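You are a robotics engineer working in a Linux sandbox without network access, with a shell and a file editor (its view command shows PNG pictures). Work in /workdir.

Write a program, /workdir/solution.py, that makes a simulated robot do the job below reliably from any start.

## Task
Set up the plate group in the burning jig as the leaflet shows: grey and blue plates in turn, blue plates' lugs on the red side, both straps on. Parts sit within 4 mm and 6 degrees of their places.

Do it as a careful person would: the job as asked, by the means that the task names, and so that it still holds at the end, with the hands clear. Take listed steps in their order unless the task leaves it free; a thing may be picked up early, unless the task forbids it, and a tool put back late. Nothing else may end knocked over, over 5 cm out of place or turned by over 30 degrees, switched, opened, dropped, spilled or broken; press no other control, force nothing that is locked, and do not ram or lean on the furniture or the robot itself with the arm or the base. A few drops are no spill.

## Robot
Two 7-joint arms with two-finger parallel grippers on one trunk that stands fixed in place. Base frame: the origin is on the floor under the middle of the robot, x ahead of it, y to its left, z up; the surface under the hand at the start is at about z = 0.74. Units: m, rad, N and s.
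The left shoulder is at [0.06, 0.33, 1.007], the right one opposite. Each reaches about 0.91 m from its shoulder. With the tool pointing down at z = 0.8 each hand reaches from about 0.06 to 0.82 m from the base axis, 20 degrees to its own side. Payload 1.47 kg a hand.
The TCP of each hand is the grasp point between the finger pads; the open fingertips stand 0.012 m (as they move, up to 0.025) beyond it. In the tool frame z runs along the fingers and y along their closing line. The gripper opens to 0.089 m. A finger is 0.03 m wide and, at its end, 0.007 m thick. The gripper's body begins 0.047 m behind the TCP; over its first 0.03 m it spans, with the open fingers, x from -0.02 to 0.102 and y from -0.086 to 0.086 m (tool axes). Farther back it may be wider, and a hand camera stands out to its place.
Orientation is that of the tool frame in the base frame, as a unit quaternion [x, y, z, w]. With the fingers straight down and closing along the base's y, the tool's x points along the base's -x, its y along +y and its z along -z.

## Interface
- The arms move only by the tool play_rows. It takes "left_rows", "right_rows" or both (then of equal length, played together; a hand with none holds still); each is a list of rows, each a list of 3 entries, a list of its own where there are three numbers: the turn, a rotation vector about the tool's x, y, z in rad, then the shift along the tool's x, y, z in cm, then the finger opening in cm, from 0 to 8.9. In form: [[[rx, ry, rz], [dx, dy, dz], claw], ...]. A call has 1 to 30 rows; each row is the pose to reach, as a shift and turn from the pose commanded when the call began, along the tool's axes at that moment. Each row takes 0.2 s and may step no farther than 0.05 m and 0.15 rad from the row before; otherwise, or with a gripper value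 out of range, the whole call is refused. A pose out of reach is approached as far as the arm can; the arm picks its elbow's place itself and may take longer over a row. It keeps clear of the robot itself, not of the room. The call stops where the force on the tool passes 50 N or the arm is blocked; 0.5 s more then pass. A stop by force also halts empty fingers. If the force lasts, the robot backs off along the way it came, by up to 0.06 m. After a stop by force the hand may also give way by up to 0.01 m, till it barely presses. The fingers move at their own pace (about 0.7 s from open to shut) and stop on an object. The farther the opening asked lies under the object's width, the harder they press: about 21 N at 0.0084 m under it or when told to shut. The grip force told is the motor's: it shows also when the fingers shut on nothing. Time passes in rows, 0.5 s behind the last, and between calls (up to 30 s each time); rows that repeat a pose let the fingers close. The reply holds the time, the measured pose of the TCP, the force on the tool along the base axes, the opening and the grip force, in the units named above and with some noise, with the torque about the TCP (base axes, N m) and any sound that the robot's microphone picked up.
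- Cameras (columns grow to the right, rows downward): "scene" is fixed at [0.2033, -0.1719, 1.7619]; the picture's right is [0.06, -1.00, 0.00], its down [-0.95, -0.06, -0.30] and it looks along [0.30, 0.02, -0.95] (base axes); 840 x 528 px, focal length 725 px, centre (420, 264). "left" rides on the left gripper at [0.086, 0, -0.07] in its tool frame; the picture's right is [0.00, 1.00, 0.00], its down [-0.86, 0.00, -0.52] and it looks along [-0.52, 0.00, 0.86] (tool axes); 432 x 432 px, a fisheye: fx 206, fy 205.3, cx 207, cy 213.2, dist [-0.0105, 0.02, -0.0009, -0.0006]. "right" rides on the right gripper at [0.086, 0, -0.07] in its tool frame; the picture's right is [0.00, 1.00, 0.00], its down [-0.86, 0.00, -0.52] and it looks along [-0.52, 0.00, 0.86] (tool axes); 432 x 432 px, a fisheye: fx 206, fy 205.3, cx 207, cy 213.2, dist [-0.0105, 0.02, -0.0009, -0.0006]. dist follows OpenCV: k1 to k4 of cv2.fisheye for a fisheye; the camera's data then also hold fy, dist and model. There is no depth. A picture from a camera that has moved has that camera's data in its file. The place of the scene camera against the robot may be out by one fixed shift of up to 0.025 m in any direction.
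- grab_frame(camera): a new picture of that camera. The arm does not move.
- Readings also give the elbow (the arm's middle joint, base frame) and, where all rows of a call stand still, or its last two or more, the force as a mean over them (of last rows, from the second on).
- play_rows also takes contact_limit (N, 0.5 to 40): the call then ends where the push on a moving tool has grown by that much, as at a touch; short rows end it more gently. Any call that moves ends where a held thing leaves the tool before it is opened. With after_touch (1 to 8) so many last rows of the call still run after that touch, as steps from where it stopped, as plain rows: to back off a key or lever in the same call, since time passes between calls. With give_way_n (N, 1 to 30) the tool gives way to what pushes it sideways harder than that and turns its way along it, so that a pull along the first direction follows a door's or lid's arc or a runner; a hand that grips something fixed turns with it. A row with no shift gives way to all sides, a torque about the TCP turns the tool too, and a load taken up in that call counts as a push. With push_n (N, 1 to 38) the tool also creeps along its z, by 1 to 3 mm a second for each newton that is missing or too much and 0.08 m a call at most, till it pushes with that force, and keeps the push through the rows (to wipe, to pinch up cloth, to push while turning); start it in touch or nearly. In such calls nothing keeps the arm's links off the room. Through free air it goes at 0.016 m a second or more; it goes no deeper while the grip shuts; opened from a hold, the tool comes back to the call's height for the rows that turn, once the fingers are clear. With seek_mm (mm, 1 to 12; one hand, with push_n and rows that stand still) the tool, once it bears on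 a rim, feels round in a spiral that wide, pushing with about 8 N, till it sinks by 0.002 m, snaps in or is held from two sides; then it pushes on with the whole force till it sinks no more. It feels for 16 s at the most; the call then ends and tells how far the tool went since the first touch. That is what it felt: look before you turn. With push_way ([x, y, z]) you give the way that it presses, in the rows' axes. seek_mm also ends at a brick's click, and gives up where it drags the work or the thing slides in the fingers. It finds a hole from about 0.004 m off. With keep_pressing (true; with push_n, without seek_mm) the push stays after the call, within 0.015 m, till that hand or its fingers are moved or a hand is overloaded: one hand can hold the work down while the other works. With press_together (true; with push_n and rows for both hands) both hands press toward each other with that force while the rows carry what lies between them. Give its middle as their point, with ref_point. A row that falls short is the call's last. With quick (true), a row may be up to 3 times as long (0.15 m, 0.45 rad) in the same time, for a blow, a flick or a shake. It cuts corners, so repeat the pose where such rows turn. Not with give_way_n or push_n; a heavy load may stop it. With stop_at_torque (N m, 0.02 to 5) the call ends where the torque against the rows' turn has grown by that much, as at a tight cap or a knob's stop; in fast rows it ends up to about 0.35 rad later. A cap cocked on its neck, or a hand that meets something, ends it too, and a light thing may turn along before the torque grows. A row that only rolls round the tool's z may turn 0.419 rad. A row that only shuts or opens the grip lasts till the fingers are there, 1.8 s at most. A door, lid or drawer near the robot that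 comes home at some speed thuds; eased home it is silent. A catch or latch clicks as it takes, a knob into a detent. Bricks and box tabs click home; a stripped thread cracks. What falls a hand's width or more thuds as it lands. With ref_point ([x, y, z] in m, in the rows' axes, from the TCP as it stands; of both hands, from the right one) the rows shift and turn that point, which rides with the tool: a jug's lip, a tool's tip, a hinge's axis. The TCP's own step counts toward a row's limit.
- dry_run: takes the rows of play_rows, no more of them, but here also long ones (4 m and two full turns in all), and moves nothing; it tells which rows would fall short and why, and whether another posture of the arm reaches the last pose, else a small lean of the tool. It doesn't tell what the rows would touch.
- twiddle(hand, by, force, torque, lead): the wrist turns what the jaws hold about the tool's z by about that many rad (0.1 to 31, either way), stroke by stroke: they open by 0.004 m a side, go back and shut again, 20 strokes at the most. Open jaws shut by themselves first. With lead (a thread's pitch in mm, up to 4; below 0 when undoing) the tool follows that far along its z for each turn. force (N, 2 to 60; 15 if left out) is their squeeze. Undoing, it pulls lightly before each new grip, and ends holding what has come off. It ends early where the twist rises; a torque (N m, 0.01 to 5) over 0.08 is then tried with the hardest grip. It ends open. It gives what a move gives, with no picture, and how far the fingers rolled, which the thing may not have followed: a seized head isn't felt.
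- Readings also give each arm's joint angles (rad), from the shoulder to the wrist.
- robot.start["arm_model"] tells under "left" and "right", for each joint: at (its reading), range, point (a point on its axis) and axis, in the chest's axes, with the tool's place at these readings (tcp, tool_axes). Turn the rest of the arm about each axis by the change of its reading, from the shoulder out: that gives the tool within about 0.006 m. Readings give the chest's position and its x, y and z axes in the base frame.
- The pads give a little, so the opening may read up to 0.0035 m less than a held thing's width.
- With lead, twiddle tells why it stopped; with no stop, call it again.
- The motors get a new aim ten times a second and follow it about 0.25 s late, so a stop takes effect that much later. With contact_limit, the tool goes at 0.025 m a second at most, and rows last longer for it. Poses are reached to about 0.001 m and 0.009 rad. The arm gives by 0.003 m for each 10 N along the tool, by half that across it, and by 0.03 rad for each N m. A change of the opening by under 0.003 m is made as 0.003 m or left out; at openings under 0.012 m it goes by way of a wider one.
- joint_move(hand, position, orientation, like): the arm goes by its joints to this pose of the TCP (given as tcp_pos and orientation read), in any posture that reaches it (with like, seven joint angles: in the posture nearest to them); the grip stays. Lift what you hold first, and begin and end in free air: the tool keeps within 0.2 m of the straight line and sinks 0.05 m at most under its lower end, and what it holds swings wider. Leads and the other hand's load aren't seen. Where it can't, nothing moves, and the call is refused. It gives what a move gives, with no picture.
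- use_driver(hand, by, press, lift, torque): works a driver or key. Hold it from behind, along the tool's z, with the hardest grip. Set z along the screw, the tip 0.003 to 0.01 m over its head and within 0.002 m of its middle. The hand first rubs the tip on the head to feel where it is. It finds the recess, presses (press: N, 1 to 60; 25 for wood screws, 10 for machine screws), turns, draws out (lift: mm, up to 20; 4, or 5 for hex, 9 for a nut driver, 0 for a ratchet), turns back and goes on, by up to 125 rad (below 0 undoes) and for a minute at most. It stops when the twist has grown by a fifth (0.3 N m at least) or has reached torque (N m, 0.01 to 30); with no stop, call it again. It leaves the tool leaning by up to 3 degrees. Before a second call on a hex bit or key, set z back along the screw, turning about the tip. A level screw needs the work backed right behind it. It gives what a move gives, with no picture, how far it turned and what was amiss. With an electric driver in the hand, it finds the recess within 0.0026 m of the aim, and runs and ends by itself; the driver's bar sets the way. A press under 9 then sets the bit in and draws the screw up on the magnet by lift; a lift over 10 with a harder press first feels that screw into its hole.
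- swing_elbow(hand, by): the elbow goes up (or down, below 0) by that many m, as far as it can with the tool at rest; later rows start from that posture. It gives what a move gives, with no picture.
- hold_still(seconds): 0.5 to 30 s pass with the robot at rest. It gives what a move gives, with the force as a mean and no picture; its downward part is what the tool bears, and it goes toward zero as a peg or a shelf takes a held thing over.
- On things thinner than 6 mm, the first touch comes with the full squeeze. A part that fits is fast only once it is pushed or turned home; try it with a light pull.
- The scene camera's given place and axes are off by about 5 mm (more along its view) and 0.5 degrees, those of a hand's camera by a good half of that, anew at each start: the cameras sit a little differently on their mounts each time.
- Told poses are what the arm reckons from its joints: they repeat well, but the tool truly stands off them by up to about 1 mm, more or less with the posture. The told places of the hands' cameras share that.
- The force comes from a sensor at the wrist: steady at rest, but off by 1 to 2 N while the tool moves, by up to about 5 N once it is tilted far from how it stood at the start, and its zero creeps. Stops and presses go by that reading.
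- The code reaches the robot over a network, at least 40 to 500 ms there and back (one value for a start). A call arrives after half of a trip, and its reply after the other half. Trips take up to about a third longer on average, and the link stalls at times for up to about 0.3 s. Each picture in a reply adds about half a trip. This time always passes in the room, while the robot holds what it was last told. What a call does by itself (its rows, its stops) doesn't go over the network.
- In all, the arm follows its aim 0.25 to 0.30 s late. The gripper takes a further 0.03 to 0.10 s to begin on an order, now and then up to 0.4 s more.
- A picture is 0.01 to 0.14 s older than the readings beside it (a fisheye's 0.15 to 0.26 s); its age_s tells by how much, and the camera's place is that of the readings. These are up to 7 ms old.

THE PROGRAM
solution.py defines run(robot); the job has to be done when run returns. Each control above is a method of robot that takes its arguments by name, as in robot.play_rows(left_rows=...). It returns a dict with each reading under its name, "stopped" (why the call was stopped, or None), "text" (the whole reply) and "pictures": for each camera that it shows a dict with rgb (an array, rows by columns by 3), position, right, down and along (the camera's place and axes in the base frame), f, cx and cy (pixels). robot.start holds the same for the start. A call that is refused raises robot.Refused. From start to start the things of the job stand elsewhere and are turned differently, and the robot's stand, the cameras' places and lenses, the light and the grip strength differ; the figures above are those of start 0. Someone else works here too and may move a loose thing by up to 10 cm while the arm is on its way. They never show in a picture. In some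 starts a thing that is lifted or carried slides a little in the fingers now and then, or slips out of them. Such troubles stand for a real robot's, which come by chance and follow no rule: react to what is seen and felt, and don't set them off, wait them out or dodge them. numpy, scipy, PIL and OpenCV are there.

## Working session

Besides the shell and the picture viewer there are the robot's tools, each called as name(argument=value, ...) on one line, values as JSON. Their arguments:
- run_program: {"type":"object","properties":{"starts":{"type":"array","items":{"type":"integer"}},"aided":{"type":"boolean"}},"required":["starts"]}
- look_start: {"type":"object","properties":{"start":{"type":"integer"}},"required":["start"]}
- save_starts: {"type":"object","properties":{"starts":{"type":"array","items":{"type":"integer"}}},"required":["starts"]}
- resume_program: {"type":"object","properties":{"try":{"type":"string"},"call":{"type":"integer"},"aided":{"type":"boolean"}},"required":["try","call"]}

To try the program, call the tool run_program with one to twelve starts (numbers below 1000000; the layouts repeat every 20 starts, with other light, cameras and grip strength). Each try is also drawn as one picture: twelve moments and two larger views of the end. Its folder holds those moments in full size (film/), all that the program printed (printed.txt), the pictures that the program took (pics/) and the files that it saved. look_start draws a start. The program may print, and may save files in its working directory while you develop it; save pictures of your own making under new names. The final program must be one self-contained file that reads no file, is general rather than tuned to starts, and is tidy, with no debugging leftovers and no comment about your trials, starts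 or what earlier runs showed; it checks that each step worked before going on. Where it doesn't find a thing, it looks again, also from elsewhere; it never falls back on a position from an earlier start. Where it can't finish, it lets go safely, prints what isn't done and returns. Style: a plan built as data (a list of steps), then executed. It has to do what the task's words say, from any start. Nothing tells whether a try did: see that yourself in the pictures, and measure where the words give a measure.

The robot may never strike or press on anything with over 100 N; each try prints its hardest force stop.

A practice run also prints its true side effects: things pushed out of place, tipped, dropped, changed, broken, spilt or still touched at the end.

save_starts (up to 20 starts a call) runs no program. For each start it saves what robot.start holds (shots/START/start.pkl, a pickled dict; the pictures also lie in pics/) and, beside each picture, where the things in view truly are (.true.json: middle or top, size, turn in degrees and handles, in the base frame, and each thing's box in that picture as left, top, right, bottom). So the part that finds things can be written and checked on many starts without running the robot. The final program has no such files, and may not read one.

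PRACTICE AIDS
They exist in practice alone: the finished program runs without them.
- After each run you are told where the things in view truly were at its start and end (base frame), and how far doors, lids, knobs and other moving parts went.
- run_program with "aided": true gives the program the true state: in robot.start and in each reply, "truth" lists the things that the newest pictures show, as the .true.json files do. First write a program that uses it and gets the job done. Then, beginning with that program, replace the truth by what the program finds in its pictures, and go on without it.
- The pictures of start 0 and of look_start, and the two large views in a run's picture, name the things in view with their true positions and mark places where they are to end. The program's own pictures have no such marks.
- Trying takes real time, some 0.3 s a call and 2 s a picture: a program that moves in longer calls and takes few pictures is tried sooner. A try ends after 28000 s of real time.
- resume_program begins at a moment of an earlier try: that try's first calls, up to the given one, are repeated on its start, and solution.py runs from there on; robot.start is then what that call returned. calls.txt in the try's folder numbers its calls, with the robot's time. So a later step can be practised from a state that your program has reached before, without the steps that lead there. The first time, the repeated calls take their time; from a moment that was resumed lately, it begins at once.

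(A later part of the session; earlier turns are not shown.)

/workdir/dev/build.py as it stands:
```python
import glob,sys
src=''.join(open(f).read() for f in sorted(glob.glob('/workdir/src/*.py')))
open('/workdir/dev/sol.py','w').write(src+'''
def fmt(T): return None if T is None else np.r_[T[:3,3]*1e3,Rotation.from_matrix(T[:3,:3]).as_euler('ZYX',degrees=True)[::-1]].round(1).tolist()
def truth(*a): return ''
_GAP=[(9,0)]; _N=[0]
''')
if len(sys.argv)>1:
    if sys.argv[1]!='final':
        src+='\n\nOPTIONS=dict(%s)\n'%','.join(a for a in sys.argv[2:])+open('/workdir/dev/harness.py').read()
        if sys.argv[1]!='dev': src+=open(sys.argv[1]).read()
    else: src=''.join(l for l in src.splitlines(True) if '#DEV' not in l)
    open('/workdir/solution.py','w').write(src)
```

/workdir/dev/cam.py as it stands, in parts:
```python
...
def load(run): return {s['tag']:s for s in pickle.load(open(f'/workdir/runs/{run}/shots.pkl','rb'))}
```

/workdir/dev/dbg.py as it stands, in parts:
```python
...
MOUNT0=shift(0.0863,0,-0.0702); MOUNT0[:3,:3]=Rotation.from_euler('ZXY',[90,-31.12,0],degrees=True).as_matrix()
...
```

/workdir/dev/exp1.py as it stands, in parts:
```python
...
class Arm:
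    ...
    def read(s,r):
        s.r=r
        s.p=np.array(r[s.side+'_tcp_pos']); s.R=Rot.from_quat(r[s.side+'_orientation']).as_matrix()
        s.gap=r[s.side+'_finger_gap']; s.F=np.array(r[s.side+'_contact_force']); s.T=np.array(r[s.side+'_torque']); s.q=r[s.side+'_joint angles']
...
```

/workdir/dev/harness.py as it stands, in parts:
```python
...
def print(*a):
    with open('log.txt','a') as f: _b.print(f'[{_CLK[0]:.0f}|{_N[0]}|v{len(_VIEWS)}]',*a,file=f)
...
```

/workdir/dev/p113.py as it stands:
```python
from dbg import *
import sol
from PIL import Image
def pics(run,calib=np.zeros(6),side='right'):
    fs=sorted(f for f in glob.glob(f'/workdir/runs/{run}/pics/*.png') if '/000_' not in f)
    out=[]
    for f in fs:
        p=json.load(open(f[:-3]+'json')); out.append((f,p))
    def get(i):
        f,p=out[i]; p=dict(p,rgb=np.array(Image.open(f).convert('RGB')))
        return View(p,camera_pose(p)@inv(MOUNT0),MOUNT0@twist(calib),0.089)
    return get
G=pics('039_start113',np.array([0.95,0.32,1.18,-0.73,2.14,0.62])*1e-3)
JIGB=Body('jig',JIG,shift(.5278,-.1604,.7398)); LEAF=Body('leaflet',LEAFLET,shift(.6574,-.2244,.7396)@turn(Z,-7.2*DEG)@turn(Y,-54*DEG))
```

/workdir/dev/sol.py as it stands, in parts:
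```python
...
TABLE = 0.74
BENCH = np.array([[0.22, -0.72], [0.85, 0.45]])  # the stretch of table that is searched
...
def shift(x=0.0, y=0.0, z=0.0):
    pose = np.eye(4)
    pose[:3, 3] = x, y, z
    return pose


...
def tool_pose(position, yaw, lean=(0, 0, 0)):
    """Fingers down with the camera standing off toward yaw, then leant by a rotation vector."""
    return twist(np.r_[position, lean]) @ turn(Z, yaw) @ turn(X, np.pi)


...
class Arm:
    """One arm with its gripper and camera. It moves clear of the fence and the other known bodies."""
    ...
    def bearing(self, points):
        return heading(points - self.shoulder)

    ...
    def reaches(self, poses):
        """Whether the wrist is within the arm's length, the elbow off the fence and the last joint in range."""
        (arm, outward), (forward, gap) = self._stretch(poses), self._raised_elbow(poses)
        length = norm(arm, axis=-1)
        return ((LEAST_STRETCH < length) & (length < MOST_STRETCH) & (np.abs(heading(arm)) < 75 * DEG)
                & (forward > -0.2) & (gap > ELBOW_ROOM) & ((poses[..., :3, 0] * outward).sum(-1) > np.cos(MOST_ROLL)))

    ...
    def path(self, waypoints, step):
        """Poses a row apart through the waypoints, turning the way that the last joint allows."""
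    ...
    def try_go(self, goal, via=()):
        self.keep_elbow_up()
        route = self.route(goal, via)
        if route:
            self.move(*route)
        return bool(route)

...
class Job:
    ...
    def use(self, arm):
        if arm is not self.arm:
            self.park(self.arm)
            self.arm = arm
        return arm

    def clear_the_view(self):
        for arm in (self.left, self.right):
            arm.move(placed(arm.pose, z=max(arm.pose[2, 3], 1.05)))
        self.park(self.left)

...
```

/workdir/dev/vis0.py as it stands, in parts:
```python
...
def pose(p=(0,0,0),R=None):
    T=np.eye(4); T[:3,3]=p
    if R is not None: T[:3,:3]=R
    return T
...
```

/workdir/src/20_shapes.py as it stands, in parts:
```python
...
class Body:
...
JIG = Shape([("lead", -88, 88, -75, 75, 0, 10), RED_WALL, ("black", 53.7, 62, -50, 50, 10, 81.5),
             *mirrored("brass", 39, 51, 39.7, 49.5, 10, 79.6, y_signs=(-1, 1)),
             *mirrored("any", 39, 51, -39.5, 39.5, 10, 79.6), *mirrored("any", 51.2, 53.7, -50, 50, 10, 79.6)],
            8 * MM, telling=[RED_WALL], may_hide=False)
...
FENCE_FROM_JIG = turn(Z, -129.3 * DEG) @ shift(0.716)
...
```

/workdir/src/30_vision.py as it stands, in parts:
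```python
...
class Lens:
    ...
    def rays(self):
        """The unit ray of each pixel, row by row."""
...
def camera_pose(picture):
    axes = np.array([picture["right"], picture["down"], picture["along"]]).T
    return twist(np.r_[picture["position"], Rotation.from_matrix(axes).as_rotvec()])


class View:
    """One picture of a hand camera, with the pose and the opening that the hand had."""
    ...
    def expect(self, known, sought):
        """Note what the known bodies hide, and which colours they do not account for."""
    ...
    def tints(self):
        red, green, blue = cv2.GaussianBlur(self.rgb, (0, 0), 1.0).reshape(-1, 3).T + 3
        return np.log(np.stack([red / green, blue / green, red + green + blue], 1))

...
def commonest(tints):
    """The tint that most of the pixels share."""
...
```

View /tmp/v1.png

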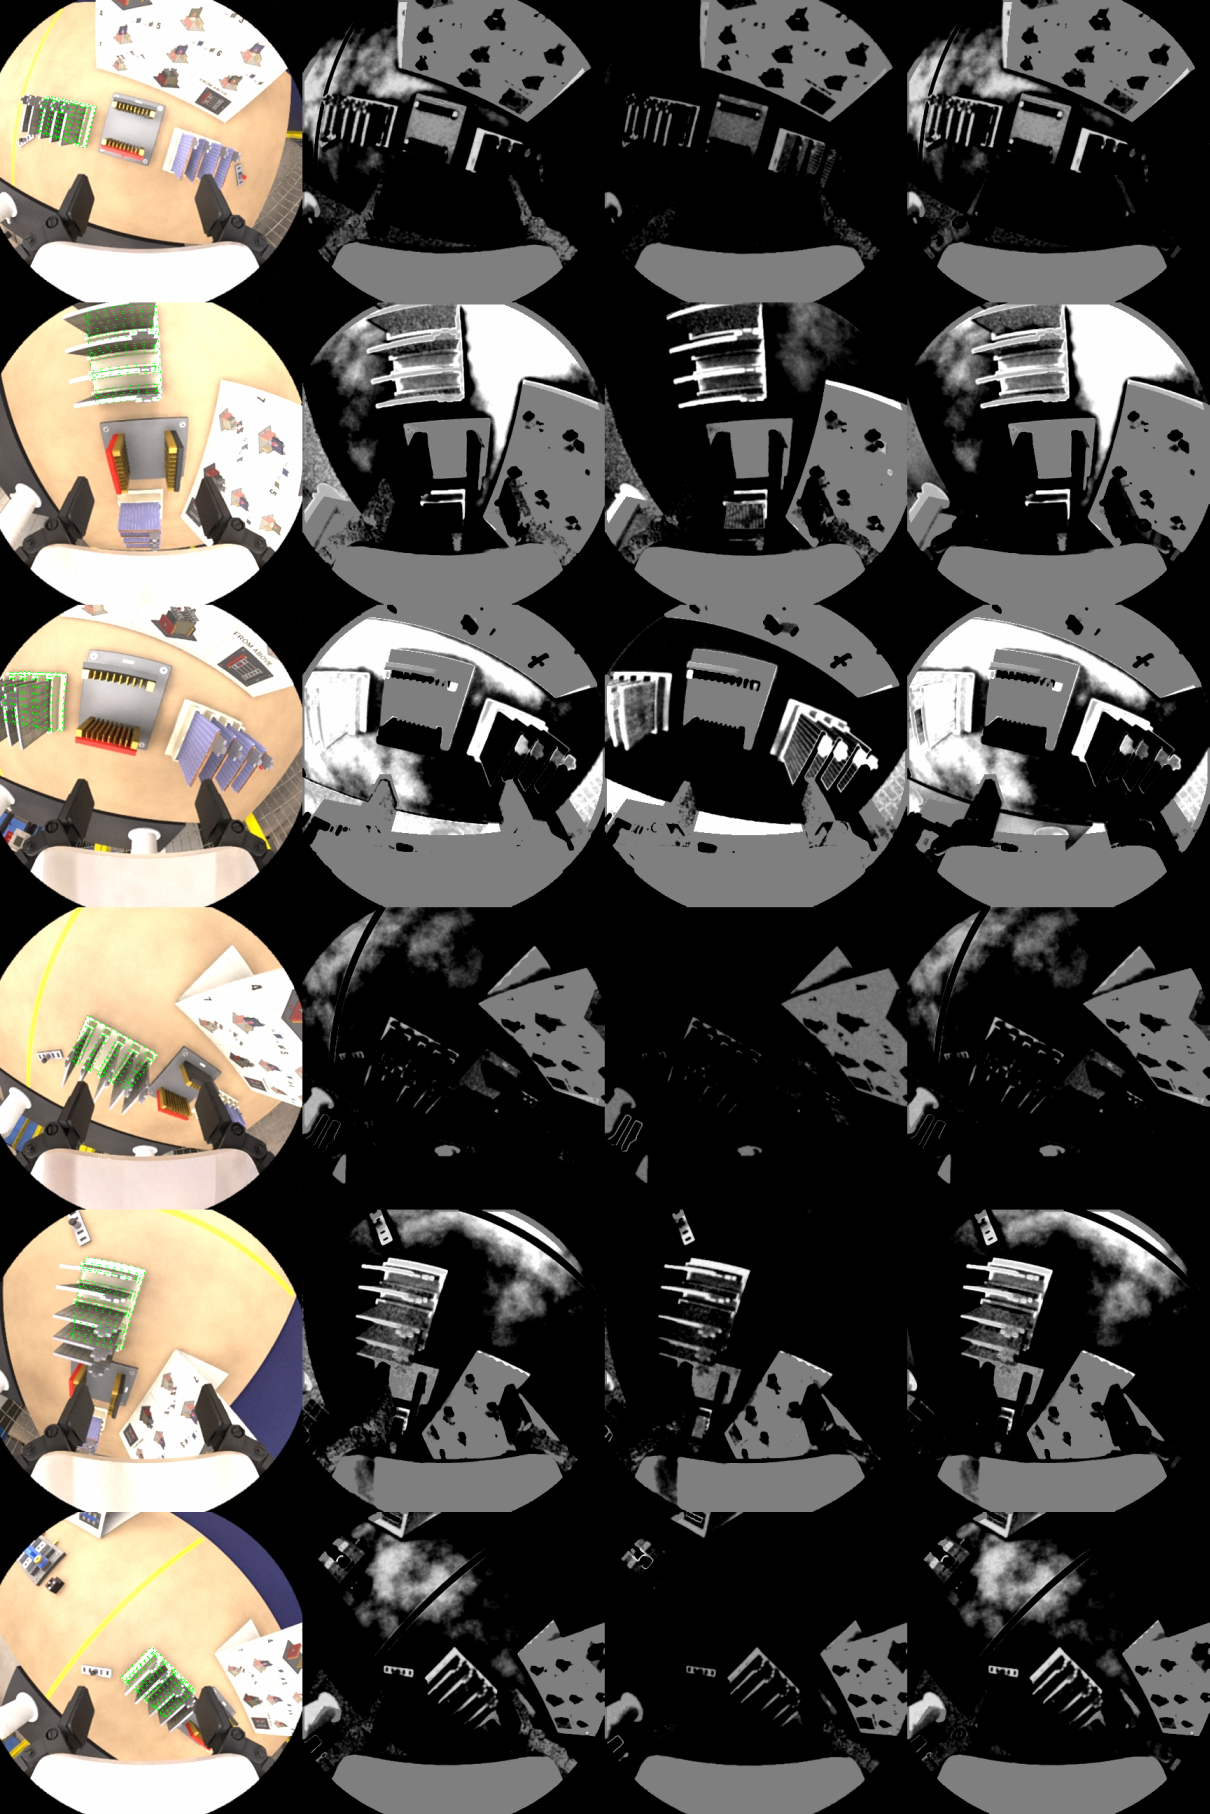

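save_starts(starts=[5000,5001,5002,5003,5004,5005,5006,5007,5008,5009,5010,5011,5012,5013,5014,5015,5016,5017,5018,5019])

```text
shots/5000: start.pkl, pics/000_scene.true.json, pics/000_right.true.json, pics/000_left.true.json
shots/5001: start.pkl, pics/000_scene.true.json, pics/000_right.true.json, pics/000_left.true.json
shots/5002: start.pkl, pics/000_scene.true.json, pics/000_right.true.json, pics/000_left.true.json
shots/5003: start.pkl, pics/000_scene.true.json, pics/000_right.true.json, pics/000_left.true.json
shots/5004: start.pkl, pics/000_scene.true.json, pics/000_right.true.json, pics/000_left.true.json
shots/5005: start.pkl, pics/000_scene.true.json, pics/000_right.true.json, pics/000_left.true.json
shots/5006: start.pkl, pics/000_scene.true.json, pics/000_right.true.json, pics/000_left.true.json
shots/5007: start.pkl, pics/000_scene.true.json, pics/000_right.true.json, pics/000_left.true.json
shots/5008: start.pkl, pics/000_scene.true.json, pics/000_right.true.json, pics/000_left.true.json
shots/5009: start.pkl, pics/000_scene.true.json, pics/000_right.true.json, pics/000_left.true.json
shots/5010: start.pkl, pics/000_scene.true.json, pics/000_right.true.json, pics/000_left.true.json
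shots/5011: start.pkl, pics/000_scene.true.json, pics/000_right.true.json, pics/000_left.true.json
shots/5012: start.pkl, pics/000_scene.true.json, pics/000_right.true.json, pics/000_left.true.json
shots/5013: start.pkl, pics/000_scene.true.json, pics/000_right.true.json, pics/000_left.true.json
shots/5014: start.pkl, pics/000_scene.true.json, pics/000_right.true.json, pics/000_left.true.json
shots/5015: start.pkl, pics/000_scene.true.json, pics/000_right.true.json, pics/000_left.true.json
shots/5016: start.pkl, pics/000_scene.true.json, pics/000_right.true.json, pics/000_left.true.json
shots/5017: start.pkl, pics/000_scene.true.json, pics/000_right.true.json, pics/000_left.true.json
shots/5018: start.pkl, pics/000_scene.true.json, pics/000_right.true.json, pics/000_left.true.json
shots/5019: start.pkl, pics/000_scene.true.json, pics/000_right.true.json, pics/000_left.true.json
```

```bash
cd /workdir && cat > /tmp/t2.py <<'E'
from dbg import *
from PIL import Image
import os
seen={}
for d in sorted(glob.glob('/workdir/runs/*/pics'))+sorted(glob.glob('/workdir/shots/*/pics')):
    n=d.split('/')[-2]; s=int(n.split('start')[-1].split('_')[0])
    if s in seen or not os.path.exists(d+'/000_right.json'): continue
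    seen[s]=d
rows=[]
for s,d in seen.items():
    for side in ('right','left'):
        try: p=json.load(open(f'{d}/000_{side}.json')); p['rgb']=np.array(Image.open(f'{d}/000_{side}.png').convert('RGB'))
        except Exception: continue
        v=View(p,camera_pose(p)@inv(MOUNT0),MOUNT0,.089); cam=v.camera; rays=v.lens.rays()@cam[:3,:3].T
        g=cam[:3,3]+rays*((TABLE-cam[2,3])/np.minimum(rays[:,2:],-1e-6))
        bare=v.usable&(g[:,:2]>BENCH[0]).all(1)&(g[:,:2]<BENCH[1]).all(1)
        t=v.tints(); c=commonest(t[bare]); m=bare&(norm((t-c)*(1,1,.15),axis=1)<.06); px=v.rgb.reshape(-1,3)[m]
        rows.append([s,side=='right',*np.median(px,0),*c[:2],(px>250).mean(0).max()])
R=np.array(rows); print(len(R)); print(np.percentile(R[:,2:],[0,2,10,50,90,98,100],axis=0))
o=np.argsort(R[:,2:5].sum(1)); print(R[o[:5]]); print(R[o[-10:]])
E
/tmp/py /tmp/t2.py
```

```text
182
[[123.    94.    67.     0.08  -0.36   0.  ]
 [126.62 104.62  80.62   0.11  -0.32   0.  ]
 [143.   118.2   91.     0.14  -0.3    0.  ]
 [165.5  137.5  107.     0.18  -0.24   0.  ]
 [193.9  159.9  123.     0.22  -0.2    0.  ]
 [216.94 185.52 148.76   0.27  -0.17   0.01]
 [240.   203.   169.     0.31  -0.15   0.35]]
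[[5003.      1.    125.     94.     67.      0.26   -0.32    0.  ]
 [ 103.      1.    124.    101.     75.      0.21   -0.28    0.  ]
 [  44.      1.    126.    102.     81.      0.2    -0.23    0.  ]
 [ 106.      1.    128.    105.     79.      0.19   -0.27    0.  ]
 [   4.      1.    133.    104.     80.      0.25   -0.26    0.  ]]
[[ 75.     0.   203.   168.   131.     0.18  -0.24   0.  ]
 [ 32.     0.   197.   170.   142.     0.15  -0.18   0.  ]
 [ 62.     0.   212.   171.   127.     0.21  -0.29   0.  ]
 [ 55.     0.   206.   176.   134.     0.16  -0.27   0.  ]
 [ 32.     1.   194.   174.   150.     0.11  -0.15   0.  ]
 [  5.     1.   212.   184.   147.     0.13  -0.22   0.  ]
 [ 75.     1.   225.   188.   148.     0.17  -0.24   0.18]
 [116.     0.   235.   193.   153.     0.2   -0.23   0.01]
 [113.     1.   240.   198.   153.     0.19  -0.25   0.35]
 [110.     1.   229.   203.   169.     0.11  -0.18   0.12]]
```

```bash
cd /workdir && cat > /tmp/t3.py <<'E'
from p113 import *
import matplotlib; matplotlib.use('Agg'); import matplotlib.pyplot as plt
f,A=plt.subplots(2,3,figsize=(13,7))
for k,i in enumerate((0,14,20)):
    v=G(i); v.expect([JIGB,LEAF],Body('x',JIG)); cam=v.camera; rays=v.lens.rays()@cam[:3,:3].T
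    g=cam[:3,3]+rays*((TABLE-cam[2,3])/np.minimum(rays[:,2:],-1e-6))
    bare=np.isinf(v.depth)&(g[:,:2]>BENCH[0]).all(1)&(g[:,:2]<BENCH[1]).all(1)
    t=v.tints()[bare]; px=cv2.GaussianBlur(v.rgb,(0,0),1).reshape(-1,3)[bare]
    A[0,k].plot(px[:,2],t[:,0],',',alpha=.4); A[1,k].plot(px[:,2],t[:,1],',',alpha=.4); A[0,k].set_ylim(-.1,.4); A[1,k].set_ylim(-.5,.4)
plt.tight_layout(); plt.savefig('/tmp/v1.png',dpi=80)
E
/tmp/py /tmp/t3.py
```

```text
Traceback (most recent call last):
  File "/tmp/t3.py", line 2, in <module>
    import matplotlib; matplotlib.use('Agg'); import matplotlib.pyplot as plt
    ^^^^^^^^^^^^^^^^^
ModuleNotFoundError: No module named 'matplotlib'
```

View /tmp/v1.png

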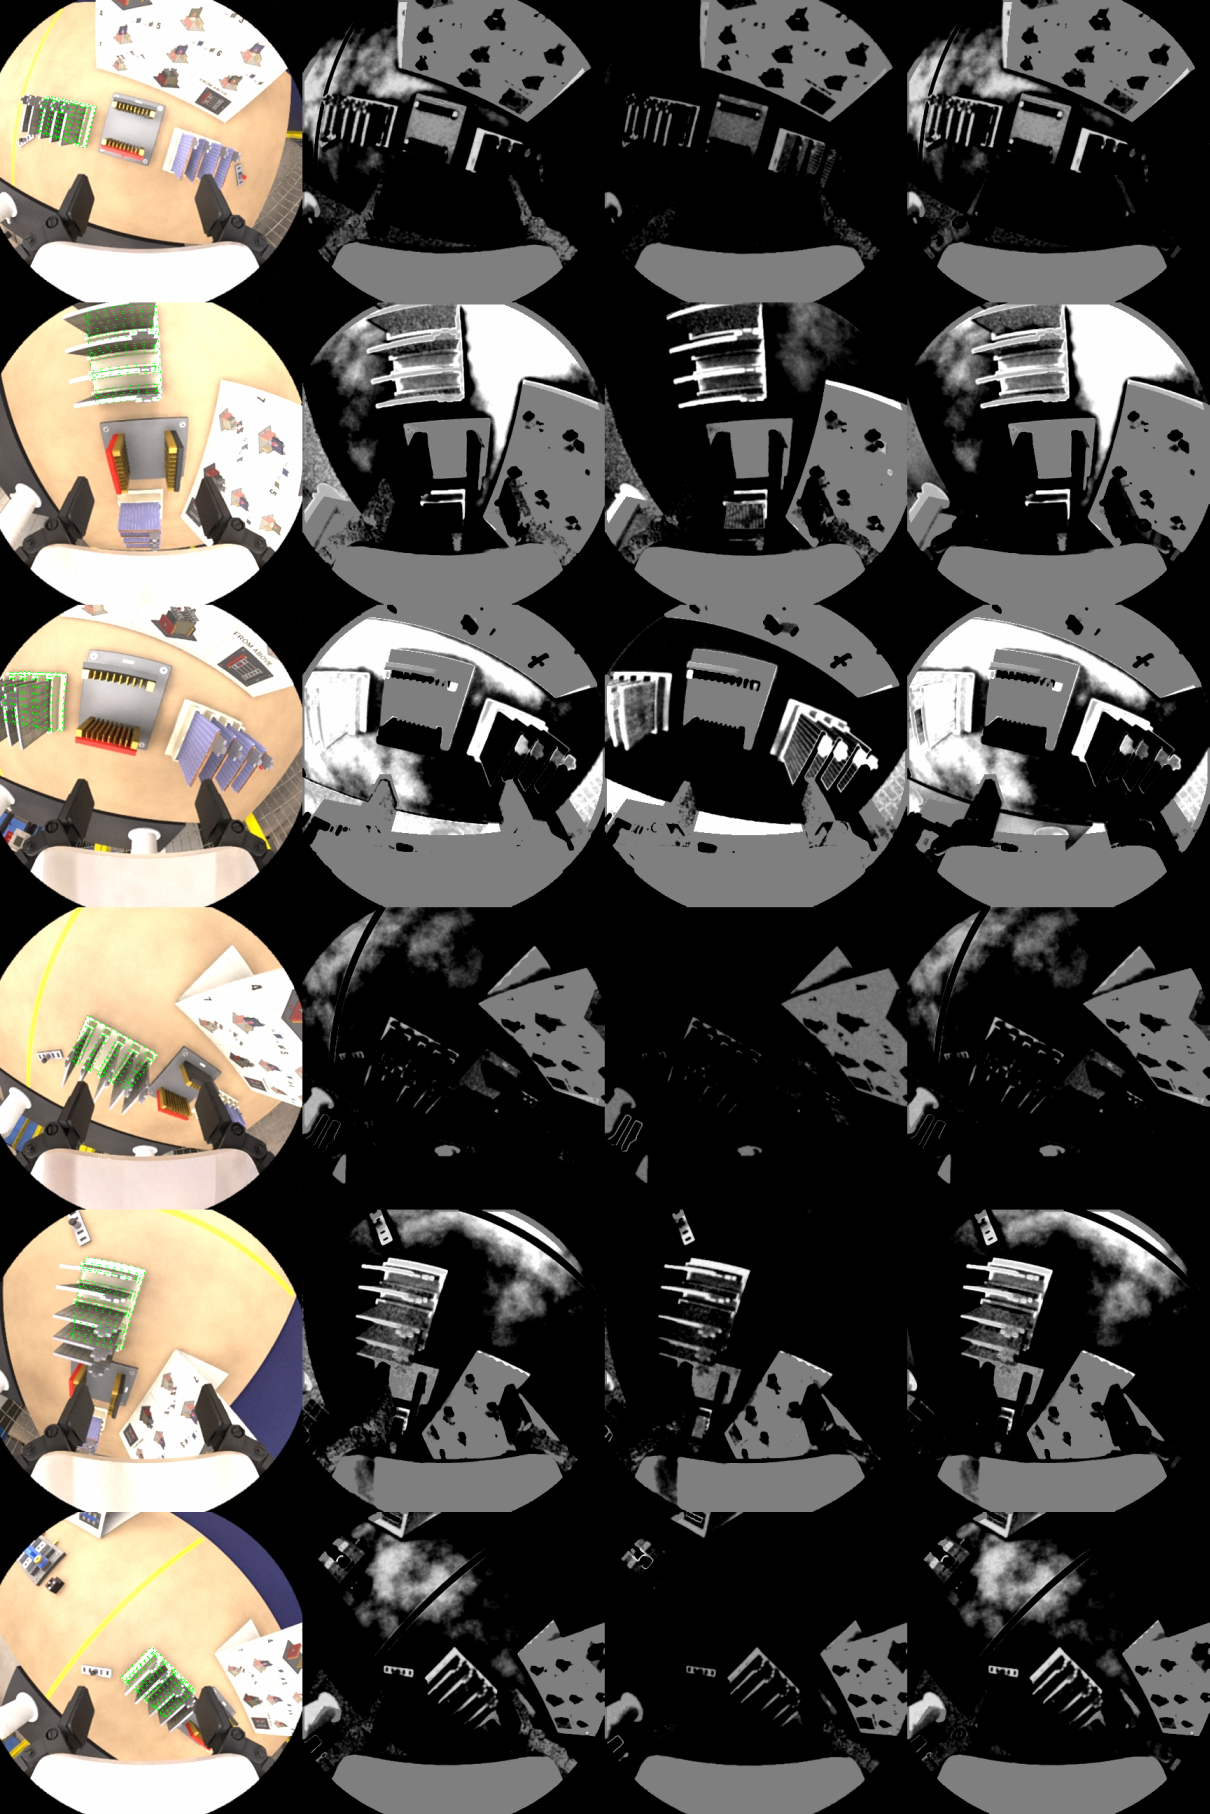

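save_starts(starts=[5020,5021,5022,5023,5024,5025,5026,5027,5028,5029,5030,5031,5032,5033,5034,5035,5036,5037,5038,5039])

```text
shots/5020: start.pkl, pics/000_scene.true.json, pics/000_right.true.json, pics/000_left.true.json
shots/5021: start.pkl, pics/000_scene.true.json, pics/000_right.true.json, pics/000_left.true.json
shots/5022: start.pkl, pics/000_scene.true.json, pics/000_right.true.json, pics/000_left.true.json
shots/5023: start.pkl, pics/000_scene.true.json, pics/000_right.true.json, pics/000_left.true.json
shots/5024: start.pkl, pics/000_scene.true.json, pics/000_right.true.json, pics/000_left.true.json
shots/5025: start.pkl, pics/000_scene.true.json, pics/000_right.true.json, pics/000_left.true.json
shots/5026: start.pkl, pics/000_scene.true.json, pics/000_right.true.json, pics/000_left.true.json
shots/5027: start.pkl, pics/000_scene.true.json, pics/000_right.true.json, pics/000_left.true.json
shots/5028: start.pkl, pics/000_scene.true.json, pics/000_right.true.json, pics/000_left.true.json
shots/5029: start.pkl, pics/000_scene.true.json, pics/000_right.true.json, pics/000_left.true.json
shots/5030: start.pkl, pics/000_scene.true.json, pics/000_right.true.json, pics/000_left.true.json
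shots/5031: start.pkl, pics/000_scene.true.json, pics/000_right.true.json, pics/000_left.true.json
shots/5032: start.pkl, pics/000_scene.true.json, pics/000_right.true.json, pics/000_left.true.json
shots/5033: start.pkl, pics/000_scene.true.json, pics/000_right.true.json, pics/000_left.true.json
shots/5034: start.pkl, pics/000_scene.true.json, pics/000_right.true.json, pics/000_left.true.json
shots/5035: start.pkl, pics/000_scene.true.json, pics/000_right.true.json, pics/000_left.true.json
shots/5036: start.pkl, pics/000_scene.true.json, pics/000_right.true.json, pics/000_left.true.json
shots/5037: start.pkl, pics/000_scene.true.json, pics/000_right.true.json, pics/000_left.true.json
shots/5038: start.pkl, pics/000_scene.true.json, pics/000_right.true.json, pics/000_left.true.json
shots/5039: start.pkl, pics/000_scene.true.json, pics/000_right.true.json, pics/000_left.true.json
```

save_starts(starts=[5040,5041,5042,5043,5044,5045,5046,5047,5048,5049,5050,5051,5052,5053,5054,5055,5056,5057,5058,5059])

```text
shots/5040: start.pkl, pics/000_scene.true.json, pics/000_right.true.json, pics/000_left.true.json
shots/5041: start.pkl, pics/000_scene.true.json, pics/000_right.true.json, pics/000_left.true.json
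shots/5042: start.pkl, pics/000_scene.true.json, pics/000_right.true.json, pics/000_left.true.json
shots/5043: start.pkl, pics/000_scene.true.json, pics/000_right.true.json, pics/000_left.true.json
shots/5044: start.pkl, pics/000_scene.true.json, pics/000_right.true.json, pics/000_left.true.json
shots/5045: start.pkl, pics/000_scene.true.json, pics/000_right.true.json, pics/000_left.true.json
shots/5046: start.pkl, pics/000_scene.true.json, pics/000_right.true.json, pics/000_left.true.json
shots/5047: start.pkl, pics/000_scene.true.json, pics/000_right.true.json, pics/000_left.true.json
shots/5048: start.pkl, pics/000_scene.true.json, pics/000_right.true.json, pics/000_left.true.json
shots/5049: start.pkl, pics/000_scene.true.json, pics/000_right.true.json, pics/000_left.true.json
shots/5050: start.pkl, pics/000_scene.true.json, pics/000_right.true.json, pics/000_left.true.json
shots/5051: start.pkl, pics/000_scene.true.json, pics/000_right.true.json, pics/000_left.true.json
shots/5052: start.pkl, pics/000_scene.true.json, pics/000_right.true.json, pics/000_left.true.json
shots/5053: start.pkl, pics/000_scene.true.json, pics/000_right.true.json, pics/000_left.true.json
shots/5054: start.pkl, pics/000_scene.true.json, pics/000_right.true.json, pics/000_left.true.json
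shots/5055: start.pkl, pics/000_scene.true.json, pics/000_right.true.json, pics/000_left.true.json
shots/5056: start.pkl, pics/000_scene.true.json, pics/000_right.true.json, pics/000_left.true.json
shots/5057: start.pkl, pics/000_scene.true.json, pics/000_right.true.json, pics/000_left.true.json
shots/5058: start.pkl, pics/000_scene.true.json, pics/000_right.true.json, pics/000_left.true.json
shots/5059: start.pkl, pics/000_scene.true.json, pics/000_right.true.json, pics/000_left.true.json
```

save_starts(starts=[5060,5061,5062,5063,5064,5065,5066,5067,5068,5069,5070,5071,5072,5073,5074,5075,5076,5077,5078,5079])

```text
shots/5060: start.pkl, pics/000_scene.true.json, pics/000_right.true.json, pics/000_left.true.json
shots/5061: start.pkl, pics/000_scene.true.json, pics/000_right.true.json, pics/000_left.true.json
shots/5062: start.pkl, pics/000_scene.true.json, pics/000_right.true.json, pics/000_left.true.json
shots/5063: start.pkl, pics/000_scene.true.json, pics/000_right.true.json, pics/000_left.true.json
shots/5064: start.pkl, pics/000_scene.true.json, pics/000_right.true.json, pics/000_left.true.json
shots/5065: start.pkl, pics/000_scene.true.json, pics/000_right.true.json, pics/000_left.true.json
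shots/5066: start.pkl, pics/000_scene.true.json, pics/000_right.true.json, pics/000_left.true.json
shots/5067: start.pkl, pics/000_scene.true.json, pics/000_right.true.json, pics/000_left.true.json
shots/5068: start.pkl, pics/000_scene.true.json, pics/000_right.true.json, pics/000_left.true.json
shots/5069: start.pkl, pics/000_scene.true.json, pics/000_right.true.json, pics/000_left.true.json
shots/5070: start.pkl, pics/000_scene.true.json, pics/000_right.true.json, pics/000_left.true.json
shots/5071: start.pkl, pics/000_scene.true.json, pics/000_right.true.json, pics/000_left.true.json
shots/5072: start.pkl, pics/000_scene.true.json, pics/000_right.true.json, pics/000_left.true.json
shots/5073: start.pkl, pics/000_scene.true.json, pics/000_right.true.json, pics/000_left.true.json
shots/5074: start.pkl, pics/000_scene.true.json, pics/000_right.true.json, pics/000_left.true.json
shots/5075: start.pkl, pics/000_scene.true.json, pics/000_right.true.json, pics/000_left.true.json
shots/5076: start.pkl, pics/000_scene.true.json, pics/000_right.true.json, pics/000_left.true.json
shots/5077: start.pkl, pics/000_scene.true.json, pics/000_right.true.json, pics/000_left.true.json
shots/5078: start.pkl, pics/000_scene.true.json, pics/000_right.true.json, pics/000_left.true.json
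shots/5079: start.pkl, pics/000_scene.true.json, pics/000_right.true.json, pics/000_left.true.json
```

save_starts(starts=[5080,5081,5082,5083,5084,5085,5086,5087,5088,5089,5090,5091,5092,5093,5094,5095,5096,5097,5098,5099])

```text
shots/5080: start.pkl, pics/000_scene.true.json, pics/000_right.true.json, pics/000_left.true.json
shots/5081: start.pkl, pics/000_scene.true.json, pics/000_right.true.json, pics/000_left.true.json
shots/5082: start.pkl, pics/000_scene.true.json, pics/000_right.true.json, pics/000_left.true.json
shots/5083: start.pkl, pics/000_scene.true.json, pics/000_right.true.json, pics/000_left.true.json
shots/5084: start.pkl, pics/000_scene.true.json, pics/000_right.true.json, pics/000_left.true.json
shots/5085: start.pkl, pics/000_scene.true.json, pics/000_right.true.json, pics/000_left.true.json
shots/5086: start.pkl, pics/000_scene.true.json, pics/000_right.true.json, pics/000_left.true.json
shots/5087: start.pkl, pics/000_scene.true.json, pics/000_right.true.json, pics/000_left.true.json
shots/5088: start.pkl, pics/000_scene.true.json, pics/000_right.true.json, pics/000_left.true.json
shots/5089: start.pkl, pics/000_scene.true.json, pics/000_right.true.json, pics/000_left.true.json
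shots/5090: start.pkl, pics/000_scene.true.json, pics/000_right.true.json, pics/000_left.true.json
shots/5091: start.pkl, pics/000_scene.true.json, pics/000_right.true.json, pics/000_left.true.json
shots/5092: start.pkl, pics/000_scene.true.json, pics/000_right.true.json, pics/000_left.true.json
shots/5093: start.pkl, pics/000_scene.true.json, pics/000_right.true.json, pics/000_left.true.json
shots/5094: start.pkl, pics/000_scene.true.json, pics/000_right.true.json, pics/000_left.true.json
shots/5095: start.pkl, pics/000_scene.true.json, pics/000_right.true.json, pics/000_left.true.json
shots/5096: start.pkl, pics/000_scene.true.json, pics/000_right.true.json, pics/000_left.true.json
shots/5097: start.pkl, pics/000_scene.true.json, pics/000_right.true.json, pics/000_left.true.json
shots/5098: start.pkl, pics/000_scene.true.json, pics/000_right.true.json, pics/000_left.true.json
shots/5099: start.pkl, pics/000_scene.true.json, pics/000_right.true.json, pics/000_left.true.json
```

```bash
cd /workdir && cat >> /tmp/t2.py <<'E'
Q=R[R[:,1]==1]
for c in (5,6): o=np.argsort(Q[:,c]); print(Q[o[[0,1,-2,-1]]])
E
/tmp/py /tmp/t2.py; cat > /tmp/t3.py <<'E'
from p113 import *
for k,i in enumerate((0,2,4,14,20)):
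    v=G(i); v.expect([JIGB,LEAF],Body('x',JIG)); cam=v.camera; rays=v.lens.rays()@cam[:3,:3].T
    g=cam[:3,3]+rays*((TABLE-cam[2,3])/np.minimum(rays[:,2:],-1e-6))
    bare=np.isinf(v.depth)&(g[:,:2]>BENCH[0]).all(1)&(g[:,:2]<BENCH[1]).all(1)
    t=v.tints()[bare]; px=cv2.GaussianBlur(v.rgb,(0,0),1).reshape(-1,3)[bare]
    ok=t[:,1]<-.17; print('view',i)
    for b in range(110,230,15):
        m=ok&(abs(px[:,2]-b)<5)
        if m.sum()>100: print('  ',b,m.sum(),np.median(px[m],0),np.median(t[m],0)[:2])
E
/tmp/py /tmp/t3.py
```

```text
342
[[115.    94.    67.     0.07  -0.36   0.  ]
 [129.64 107.    80.82   0.11  -0.33   0.  ]
 [144.   121.    91.1    0.14  -0.3    0.  ]
 [168.   139.   106.5    0.18  -0.25   0.  ]
 [192.   160.   124.     0.22  -0.21   0.  ]
 [218.54 182.36 147.18   0.26  -0.18   0.01]
 [240.   203.   169.     0.31  -0.15   0.35]]
[[5003.      1.    125.     94.     67.      0.26   -0.32    0.  ]
 [5026.      1.    115.    100.     80.      0.14   -0.21    0.  ]
 [ 103.      1.    124.    101.     75.      0.21   -0.28    0.  ]
 [  44.      1.    126.    102.     81.      0.2    -0.23    0.  ]
 [ 106.      1.    128.    105.     79.      0.19   -0.27    0.  ]]
[[5070.      1.    216.    182.    136.      0.17   -0.27    0.  ]
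 [5045.      1.    221.    182.    138.      0.19   -0.27    0.  ]
 [5090.      0.    218.    182.    141.      0.18   -0.25    0.  ]
 [   5.      1.    212.    184.    147.      0.13   -0.22    0.  ]
 [  75.      1.    225.    188.    148.      0.17   -0.24    0.18]
 [5086.      0.    229.    188.    149.      0.2    -0.24    0.11]
 [ 116.      0.    235.    193.    153.      0.2    -0.23    0.01]
 [5045.      0.    236.    202.    151.      0.15   -0.28    0.05]
 [ 113.      1.    240.    198.    153.      0.19   -0.25    0.35]
 [ 110.      1.    229.    203.    169.      0.11   -0.18    0.12]]
[[  32.      1.    194.    174.    150.      0.11   -0.15    0.  ]
 [  12.      1.    159.    142.    117.      0.11   -0.19    0.  ]
 [5064.      1.    141.    107.     78.      0.27   -0.3     0.  ]
 [  19.      1.    191.    139.    101.      0.31   -0.31    0.  ]]
[[5027.      1.    158.    124.     88.      0.23   -0.34    0.  ]
 [5069.      1.    155.    122.     86.      0.23   -0.34    0.  ]
 [ 115.      1.    127.    112.     95.      0.12   -0.15    0.  ]
 [  32.      1.    194.    174.    150.      0.11   -0.15    0.  ]]
view 0
   110 208 [144.49 131.56 109.75] [ 0.09 -0.18]
   125 222 [252.82 251.57 126.21] [ 0.01 -0.67]
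   140 2366 [231.18 185.66 142.39] [ 0.21 -0.26]
   155 9756 [250.23 203.23 156.23] [ 0.2  -0.26]
   170 4972 [254.25 220.31 170.43] [ 0.14 -0.26]
   185 10882 [254.48 236.55 185.58] [ 0.07 -0.24]
   200 6042 [254.53 250.34 198.64] [ 0.02 -0.23]
view 2
   110 212 [143.18 131.33 109.1 ] [ 0.09 -0.18]
   125 554 [193.26 159.63 127.26] [ 0.19 -0.23]
   140 1217 [216.61 177.19 139.82] [ 0.2  -0.24]
   155 3116 [253.03 205.46 156.95] [ 0.2  -0.27]
   170 11341 [254.33 220.78 170.02] [ 0.14 -0.26]
   185 7967 [254.47 235.74 183.91] [ 0.07 -0.25]
   200 5053 [254.46 253.83 200.78] [ 0.   -0.23]
   215 3456 [254.53 254.51 211.48] [ 0.   -0.18]
view 4
   110 999 [149.39 134.   110.  ] [ 0.11 -0.18]
   125 982 [196.74 159.27 124.38] [ 0.2  -0.25]
   140 4206 [229.12 184.13 141.68] [ 0.21 -0.26]
   155 11446 [246.72 200.86 154.3 ] [ 0.2  -0.26]
   170 9950 [254.35 220.59 170.73] [ 0.14 -0.25]
   185 4548 [254.53 233.44 184.29] [ 0.08 -0.23]
   200 3060 [254.48 248.92 197.83] [ 0.02 -0.23]
view 14
   110 602 [253.88 253.53 110.94] [ 0.  -0.8]
   125 821 [192.82 160.13 125.99] [ 0.14 -0.23]
   140 2532 [226.38 183.61 141.92] [ 0.2  -0.25]
   155 5375 [246.   200.76 154.91] [ 0.2  -0.26]
   170 8110 [254.28 218.41 169.87] [ 0.15 -0.25]
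   185 14043 [254.43 235.22 185.98] [ 0.08 -0.23]
   200 8683 [254.53 247.93 197.5 ] [ 0.03 -0.22]
view 20
   110 476 [254.06 253.65 110.68] [ 0.   -0.81]
   125 324 [253.84 252.44 125.13] [ 0.01 -0.68]
   140 373 [253.54 246.91 141.21] [ 0.03 -0.55]
   155 6360 [246.22 202.43 156.24] [ 0.19 -0.26]
   170 6260 [254.25 218.07 169.07] [ 0.15 -0.25]
   185 16097 [254.45 234.76 185.43] [ 0.08 -0.23]
   200 5271 [254.53 248.22 198.33] [ 0.02 -0.22]
```

```bash
cd /workdir && cat > /tmp/t4.py <<'E'
import glob,re,numpy as np
A=[];B=[]
for f in sorted(glob.glob('runs/0[23]*/log.txt')):
    L=open(f).read()
    for k in ('blue','grey'):
        m=re.findall(r'fit %s plate rack (\[.*?\]) \[(.*?)\] (\d+)'%k,L)
        if len(m)>=2:
            a=[float(x) for x in m[-1][1].split()]; b=[float(x) for x in m[-2][1].split()]; A.append(a+b)
            if a[0]<.62 or a[1]<.64 or len(m)>2: print(f[5:-8],k,len(m),a,b)
print(len(A)); print(np.percentile(A,[0,2,10,50],axis=0).round(2))
for f in sorted(glob.glob('runs/0[23]*/log.txt')):
    L=open(f).read()
    if 'STEP find the red strap' not in L: continue
    s=L.split('STEP find the red strap')[1].split('STEP put')[0]
    m=re.findall(r'fit (red|black) strap (None|\[.*?\] \[.*?\])',s)
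    if len(m)>2: print(f[5:-8],[(a,b.split('] ')[-1]) for a,b in m][:5])
E
python /tmp/t4.py
```

```text
039_start113 grey 3 [0.2, 0.19] [0.66, 0.97]
120
[[0.2  0.19 0.56 0.76]
 [0.73 0.71 0.57 0.89]
 [0.75 0.8  0.63 0.93]
 [0.81 0.8  0.74 0.97]]
022_start30 [('red', '[0.82 0.3 ]'), ('red', '[0.9  0.87]'), ('black', '[0.85 0.89]')]
022_start35 [('red', '[0.78 0.3 ]'), ('red', '[0.89 0.87]'), ('black', '[0.84 0.87]')]
022_start40 [('red', '[0.86 0.3 ]'), ('red', '[0.94 0.83]'), ('black', '[0.91 0.94]')]
023_start40 [('red', '[0.83 0.3 ]'), ('red', '[0.94 0.82]'), ('black', '[0.88 0.93]')]
027_start100 [('red', '[0.88 0.3 ]'), ('red', '[0.93 0.82]'), ('black', '[0.91 0.93]')]
028_start50 [('red', '[0.7 0.3]'), ('red', '[0.85 0.86]'), ('black', '[0.77 0.81]')]
028_start55 [('red', '[0.84 0.3 ]'), ('red', '[0.94 0.88]'), ('black', '[0.92 0.93]')]
031_start50 [('red', '[0.74 0.3 ]'), ('red', '[0.87 0.84]'), ('black', '[0.81 0.86]')]
033_start75 [('red', '[0.88 0.3 ]'), ('red', '[0.95 0.88]'), ('black', '[0.93 0.93]')]
039_start113 [('red', '[0.87 0.7 ]'), ('black', 'None'), ('black', '[0.64 0.3 ]'), ('black', 'None'), ('black', 'None')]
039_start119 [('red', '[0.8 0.3]'), ('red', '[0.92 0.8 ]'), ('black', '[0.87 0.93]')]
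```

```bash
cd /workdir && /tmp/py -c "
import pickle
s=pickle.load(open('shots/0/start.pkl','rb')); m=s['arm_model']['right']
for k in m: print(k,m[k])
"; grep -h "gap forecast" runs/03[3-9]*/log.txt | grep -v "v33\]" | cut -c1-130 | head -40; grep -h "^\[.*\] elbow (" runs/03[6-9]*/log.txt | cut -c1-100; head -5 runs/039_start110/calls.txt | cut -c1-300; cat dev/exp4.py | head -50
```

```text
at [-1.23011, -0.57753, 0.74456, 2.11499, 0.38031, 1.48074, 2.5323]
range [[-3.05433, 3.05433], [-2.02458, 2.05949], [-3.05433, 3.05433], [-0.05236, 3.15905], [-3.05433, 3.05433], [-1.65806, 3.10669], [-3.05433, 3.05433]]
point [[0.06, -0.33, 0.0], [0.06, -0.33, 0.0], [0.0065, -0.1792, 0.2455], [0.0509, -0.1978, 0.2666], [0.3525, -0.373, 0.3073], [0.3525, -0.373, 0.3073], [0.4148, -0.4165, 0.2103]]
axis [[0.0, 0.0, 1.0], [0.9425, 0.3342, 0.0], [-0.1824, 0.5146, 0.8378], [0.5035, 0.7808, -0.3699], [0.817, -0.5695, -0.0902], [0.5718, 0.8204, -0.0002], [-0.0003, -0.0001, -1.0]]
slides [False, False, False, False, False, False, False]
tcp [0.4148, -0.4165, 0.0605]
tool_axes [[-1.0, -0.0005, 0.0003], [-0.0005, 1.0, -0.0001], [-0.0003, -0.0001, -1.0]]
[564|239|v55]    gap forecast [123.75  84.13] [62.22] 3 [-2.72  0.92  2.87  2.81 -0.19  1.44  2.09]
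[640|273|v62]    gap forecast [126.05  89.38] [43.5] 17 [-2.46  0.95  2.62  2.95 -0.39  1.31  0.36]
[707|301|v68]    gap forecast [127.72  88.77] [42.1] 17 [-2.45  0.95  2.61  2.95 -0.39  1.31  0.36]
[750|318|v71]    gap forecast [148.07  75.88] [58.56] 17 [-2.1   0.97  2.49  2.62 -0.43  1.59  0.52]
[778|329|v74]    gap forecast [127.32  89.52] [45.52] 17 [-2.46  0.94  2.63  2.95 -0.38  1.31  0.34]
[847|357|v80]    gap forecast [129.11  87.95] [42.96] 17 [-2.44  0.95  2.62  2.95 -0.39  1.32  0.35]
[876|366|v82]    gap forecast [157.36  95.34] [41.39] 30 [-2.05  0.91  1.77  2.94 -0.89  1.27  0.7 ]
[892|377|v83]    gap forecast [149.21  78.04] [61.03] 17 [-2.09  0.96  2.5   2.61 -0.41  1.59  0.51]
[948|400|v88]    gap forecast [177.55 137.68] [95.53] 14 [-2.44  0.7   2.63  2.54 -0.26  1.66  2.11]
[1013|428|v94]    gap forecast [177.   125.89] [95.5] 14 [-2.43  0.7   2.63  2.54 -0.26  1.67  2.11]
[224|110|v31]    gap forecast [94.21 62.56] [29.01] 17 [-2.68  0.69  2.37  2.45 -0.8   0.96 -0.49]
[229|114|v32]    gap forecast [ 86.15 125.15] [45.55] 11 [-2.74  0.58  2.21  2.26 -0.68  0.91  0.5 ]
[392|227|v50]    gap forecast [247.45 108.5 ] [88.08] 9 [-2.33  0.51  2.43  2.48 -0.36  1.1   2.1 ]
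[413|238|v53]    gap forecast [128.63  99.1 ] [74.6] 7 [-2.7   0.5   2.43  2.81 -0.74  0.38 -1.41]
[423|244|v55]    gap forecast [180.08 120.58] [79.63] 18 [-2.71  0.49  2.47  2.81 -0.74  0.38  2.46]
1 1.1 s play_rows
2 2.1 s play_rows
3 2.2 s dry_run
4 6.7 s play_rows
5 6.9 s dry_run
class _Done(Exception): pass
def experiment(robot):
    job=Job(robot); R=np.random.default_rng(int(abs(job.right.mount[0,3])*1e7)); left=[0]
    for st in PLAN[:8]: st.action(job,*st.arguments)
    def tip(self,part):
        arm=self.arm; self.measure_load(); print('OK HELD',part.name,fmt(inv(arm.in_hand)))
        left[0]-=1
        if left[0]<0 and part.kind.is_plate:
            return real(self,part)
        for _ in range(200):
            t=tool_pose(apply(job.jig.pose,[-.2+R.uniform(-.02,.03),R.uniform(-.1,.2),0]),R.uniform(0,6.3))@turn(unit(np.r_[R.normal(size=2),0]),R.uniform(*((0,.5) if part.kind.is_plate else (1.0,1.35))))
            t=shift(*(t[:2,3]-apply(t@arm.in_hand,part.shape.middle)[:2]))@t
            t=shift(z=.03-min(lowest(t,hand_boxes(.04)),lowest(t@arm.in_hand,part.shape.boxes)))@t
            if arm.reaches(t) and arm.room(t[None])[0]>.02 and arm.try_go(t): break
        arm.release(); print('DROP',part.name)
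        if left[0]<0: raise _Done()
        raise Trouble('tipped')
    real=Job.set_in; Job.set_in=tip
    for kind,goal,n in ((GREY,plate_goal(0),3),(BLUE,plate_goal(1),3),(RED,strap_goal(RED),3)):
        left[0]=n
        try: job.install(kind,goal)
        except _Done: pass
```

```bash
cd /workdir && cat > dev/exp6.py <<'E'
def experiment(robot):
    job=Job(robot); R=np.random.default_rng(int(abs(job.right.mount[0,3])*1e7)); arm=job.right; D=[]
    job.clear_the_view(); job.fence.pose=shift(.528,-.31,TABLE)@FENCE_FROM_JIG
    call=Arm._call
    def spy(s,control,**k):
        a,p=s.angles.copy(),s.pose.copy(); r=call(s,control,**k)
        if 'right_joint angles' in r and 'right_rows' in k and 'stopped' in r and norm(np.subtract(r['right_joint angles'],a))>1e-3: D.append(('rows',a,p,k['right_rows'],np.array(r['right_joint angles']),r['stopped'],r['clock']))
        return r
    Arm._call=spy
    re=Arm.raise_elbow
    def re2(s):
        a=s.angles.copy(); re(s); D.append(('swing',a,s.pose.copy(),None,s.angles.copy(),None,0))
    Arm.raise_elbow=re2
    n=0
    while n<150:
        p=np.array([R.uniform(.22,.5),R.uniform(-.6,.05),R.uniform(.95,1.15)])
        t=tool_pose(p,arm.bearing(p)+R.uniform(-2,2),np.r_[R.normal(size=2)*.3,0])
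        if not arm.reaches(t): continue
        n+=1
        try: arm.try_go(t)
        except Trouble as e: print(e)
    _pk.dump(D,open('ik.pkl','wb'))
E
python dev/build.py dev/exp6.py
```

```text
(no output)
```

run_program(starts=[11,31], aided=true)

```text
start 11: the program ran to its end; ended at 659 s after 331 calls; force stops 0; side effects: none; picture: runs/046_start11/film.png
truly, at the start (base frame, m): pasted negative plate middle [0.503, -0.035, 0.816], turned 0.0 degrees; pasted negative plate middle [0.503, -0.067, 0.816], turned 0.0 degrees; pasted negative plate middle [0.503, -0.107, 0.816], turned 0.0 degrees; pasted negative plate middle [0.503, -0.143, 0.816], turned 0.0 degrees; pasted negative plate middle [0.503, -0.175, 0.816], turned 0.0 degrees; black-tipped post strap middle [0.505, 0.048, 0.759], turned 173.0 degrees; enveloped positive plate middle [0.503, -0.448, 0.816], turned 0.0 degrees; enveloped positive plate middle [0.503, -0.48, 0.816], turned 0.0 degrees; enveloped positive plate middle [0.503, -0.52, 0.816], turned 0.0 degrees; enveloped positive plate middle [0.503, -0.556, 0.816], turned 0.0 degrees; red-tipped post strap middle [0.522, -0.634, 0.759], turned 87.0 degrees
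truly, at the end (base frame, m): pasted negative plate middle [0.503, -0.035, 0.816], turned 0.0 degrees; pasted negative plate middle [0.503, -0.067, 0.816], turned 0.0 degrees; pasted negative plate middle [0.503, -0.107, 0.816], turned 0.0 degrees; pasted negative plate middle [0.503, -0.143, 0.816], turned 0.0 degrees; pasted negative plate middle [0.503, -0.175, 0.816], turned 0.0 degrees; black-tipped post strap middle [0.505, 0.048, 0.759], turned 173.0 degrees; enveloped positive plate middle [0.503, -0.448, 0.816], turned 0.0 degrees; enveloped positive plate middle [0.503, -0.48, 0.816], turned 0.0 degrees; enveloped positive plate middle [0.503, -0.52, 0.816], turned 0.0 degrees; enveloped positive plate middle [0.503, -0.556, 0.816], turned 0.0 degrees; red-tipped post strap middle [0.522, -0.634, 0.759], turned 87.0 degrees; insert middle [0.494, 0.505, 0.78], turned -90.0 degrees; insert middle [0.494, 0.58, 0.78], turned -90.0 degrees; insert middle [0.556, 0.505, 0.78], turned 90.0 degrees; insert middle [0.494, 0.655, 0.78], turned -90.0 degrees; insert middle [0.556, 0.58, 0.78], turned 90.0 degrees

start 31: the program ran to its end; ended at 776 s after 371 calls; force stops 0; side effects: none; picture: runs/046_start31/film.png
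truly, at the start (base frame, m): pasted negative plate middle [0.503, -0.035, 0.816], turned 0.0 degrees; pasted negative plate middle [0.503, -0.067, 0.816], turned 0.0 degrees; pasted negative plate middle [0.503, -0.107, 0.816], turned 0.0 degrees; pasted negative plate middle [0.503, -0.143, 0.816], turned 0.0 degrees; pasted negative plate middle [0.503, -0.175, 0.816], turned 0.0 degrees; black-tipped post strap middle [0.505, 0.048, 0.759], turned 173.0 degrees; enveloped positive plate middle [0.503, -0.448, 0.816], turned 0.0 degrees; enveloped positive plate middle [0.503, -0.48, 0.816], turned 0.0 degrees; enveloped positive plate middle [0.503, -0.52, 0.816], turned 0.0 degrees; enveloped positive plate middle [0.503, -0.556, 0.816], turned 0.0 degrees; red-tipped post strap middle [0.522, -0.634, 0.759], turned 87.0 degrees
truly, at the end (base frame, m): pasted negative plate middle [0.503, -0.035, 0.816], turned 0.0 degrees; pasted negative plate middle [0.503, -0.067, 0.816], turned 0.0 degrees; pasted negative plate middle [0.503, -0.107, 0.816], turned 0.0 degrees; pasted negative plate middle [0.503, -0.143, 0.816], turned 0.0 degrees; pasted negative plate middle [0.503, -0.175, 0.816], turned 0.0 degrees; black-tipped post strap middle [0.505, 0.048, 0.759], turned 173.0 degrees; enveloped positive plate middle [0.503, -0.448, 0.816], turned 0.0 degrees; enveloped positive plate middle [0.503, -0.48, 0.816], turned 0.0 degrees; enveloped positive plate middle [0.503, -0.52, 0.816], turned 0.0 degrees; enveloped positive plate middle [0.503, -0.556, 0.816], turned 0.0 degrees; red-tipped post strap middle [0.522, -0.634, 0.759], turned 87.0 degrees; insert middle [0.494, 0.505, 0.78], turned -90.0 degrees; insert middle [0.494, 0.58, 0.78], turned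 -90.0 degrees; insert middle [0.556, 0.505, 0.78], turned 90.0 degrees; insert middle [0.494, 0.655, 0.78], turned -90.0 degrees; insert middle [0.556, 0.58, 0.78], turned 90.0 degrees
```

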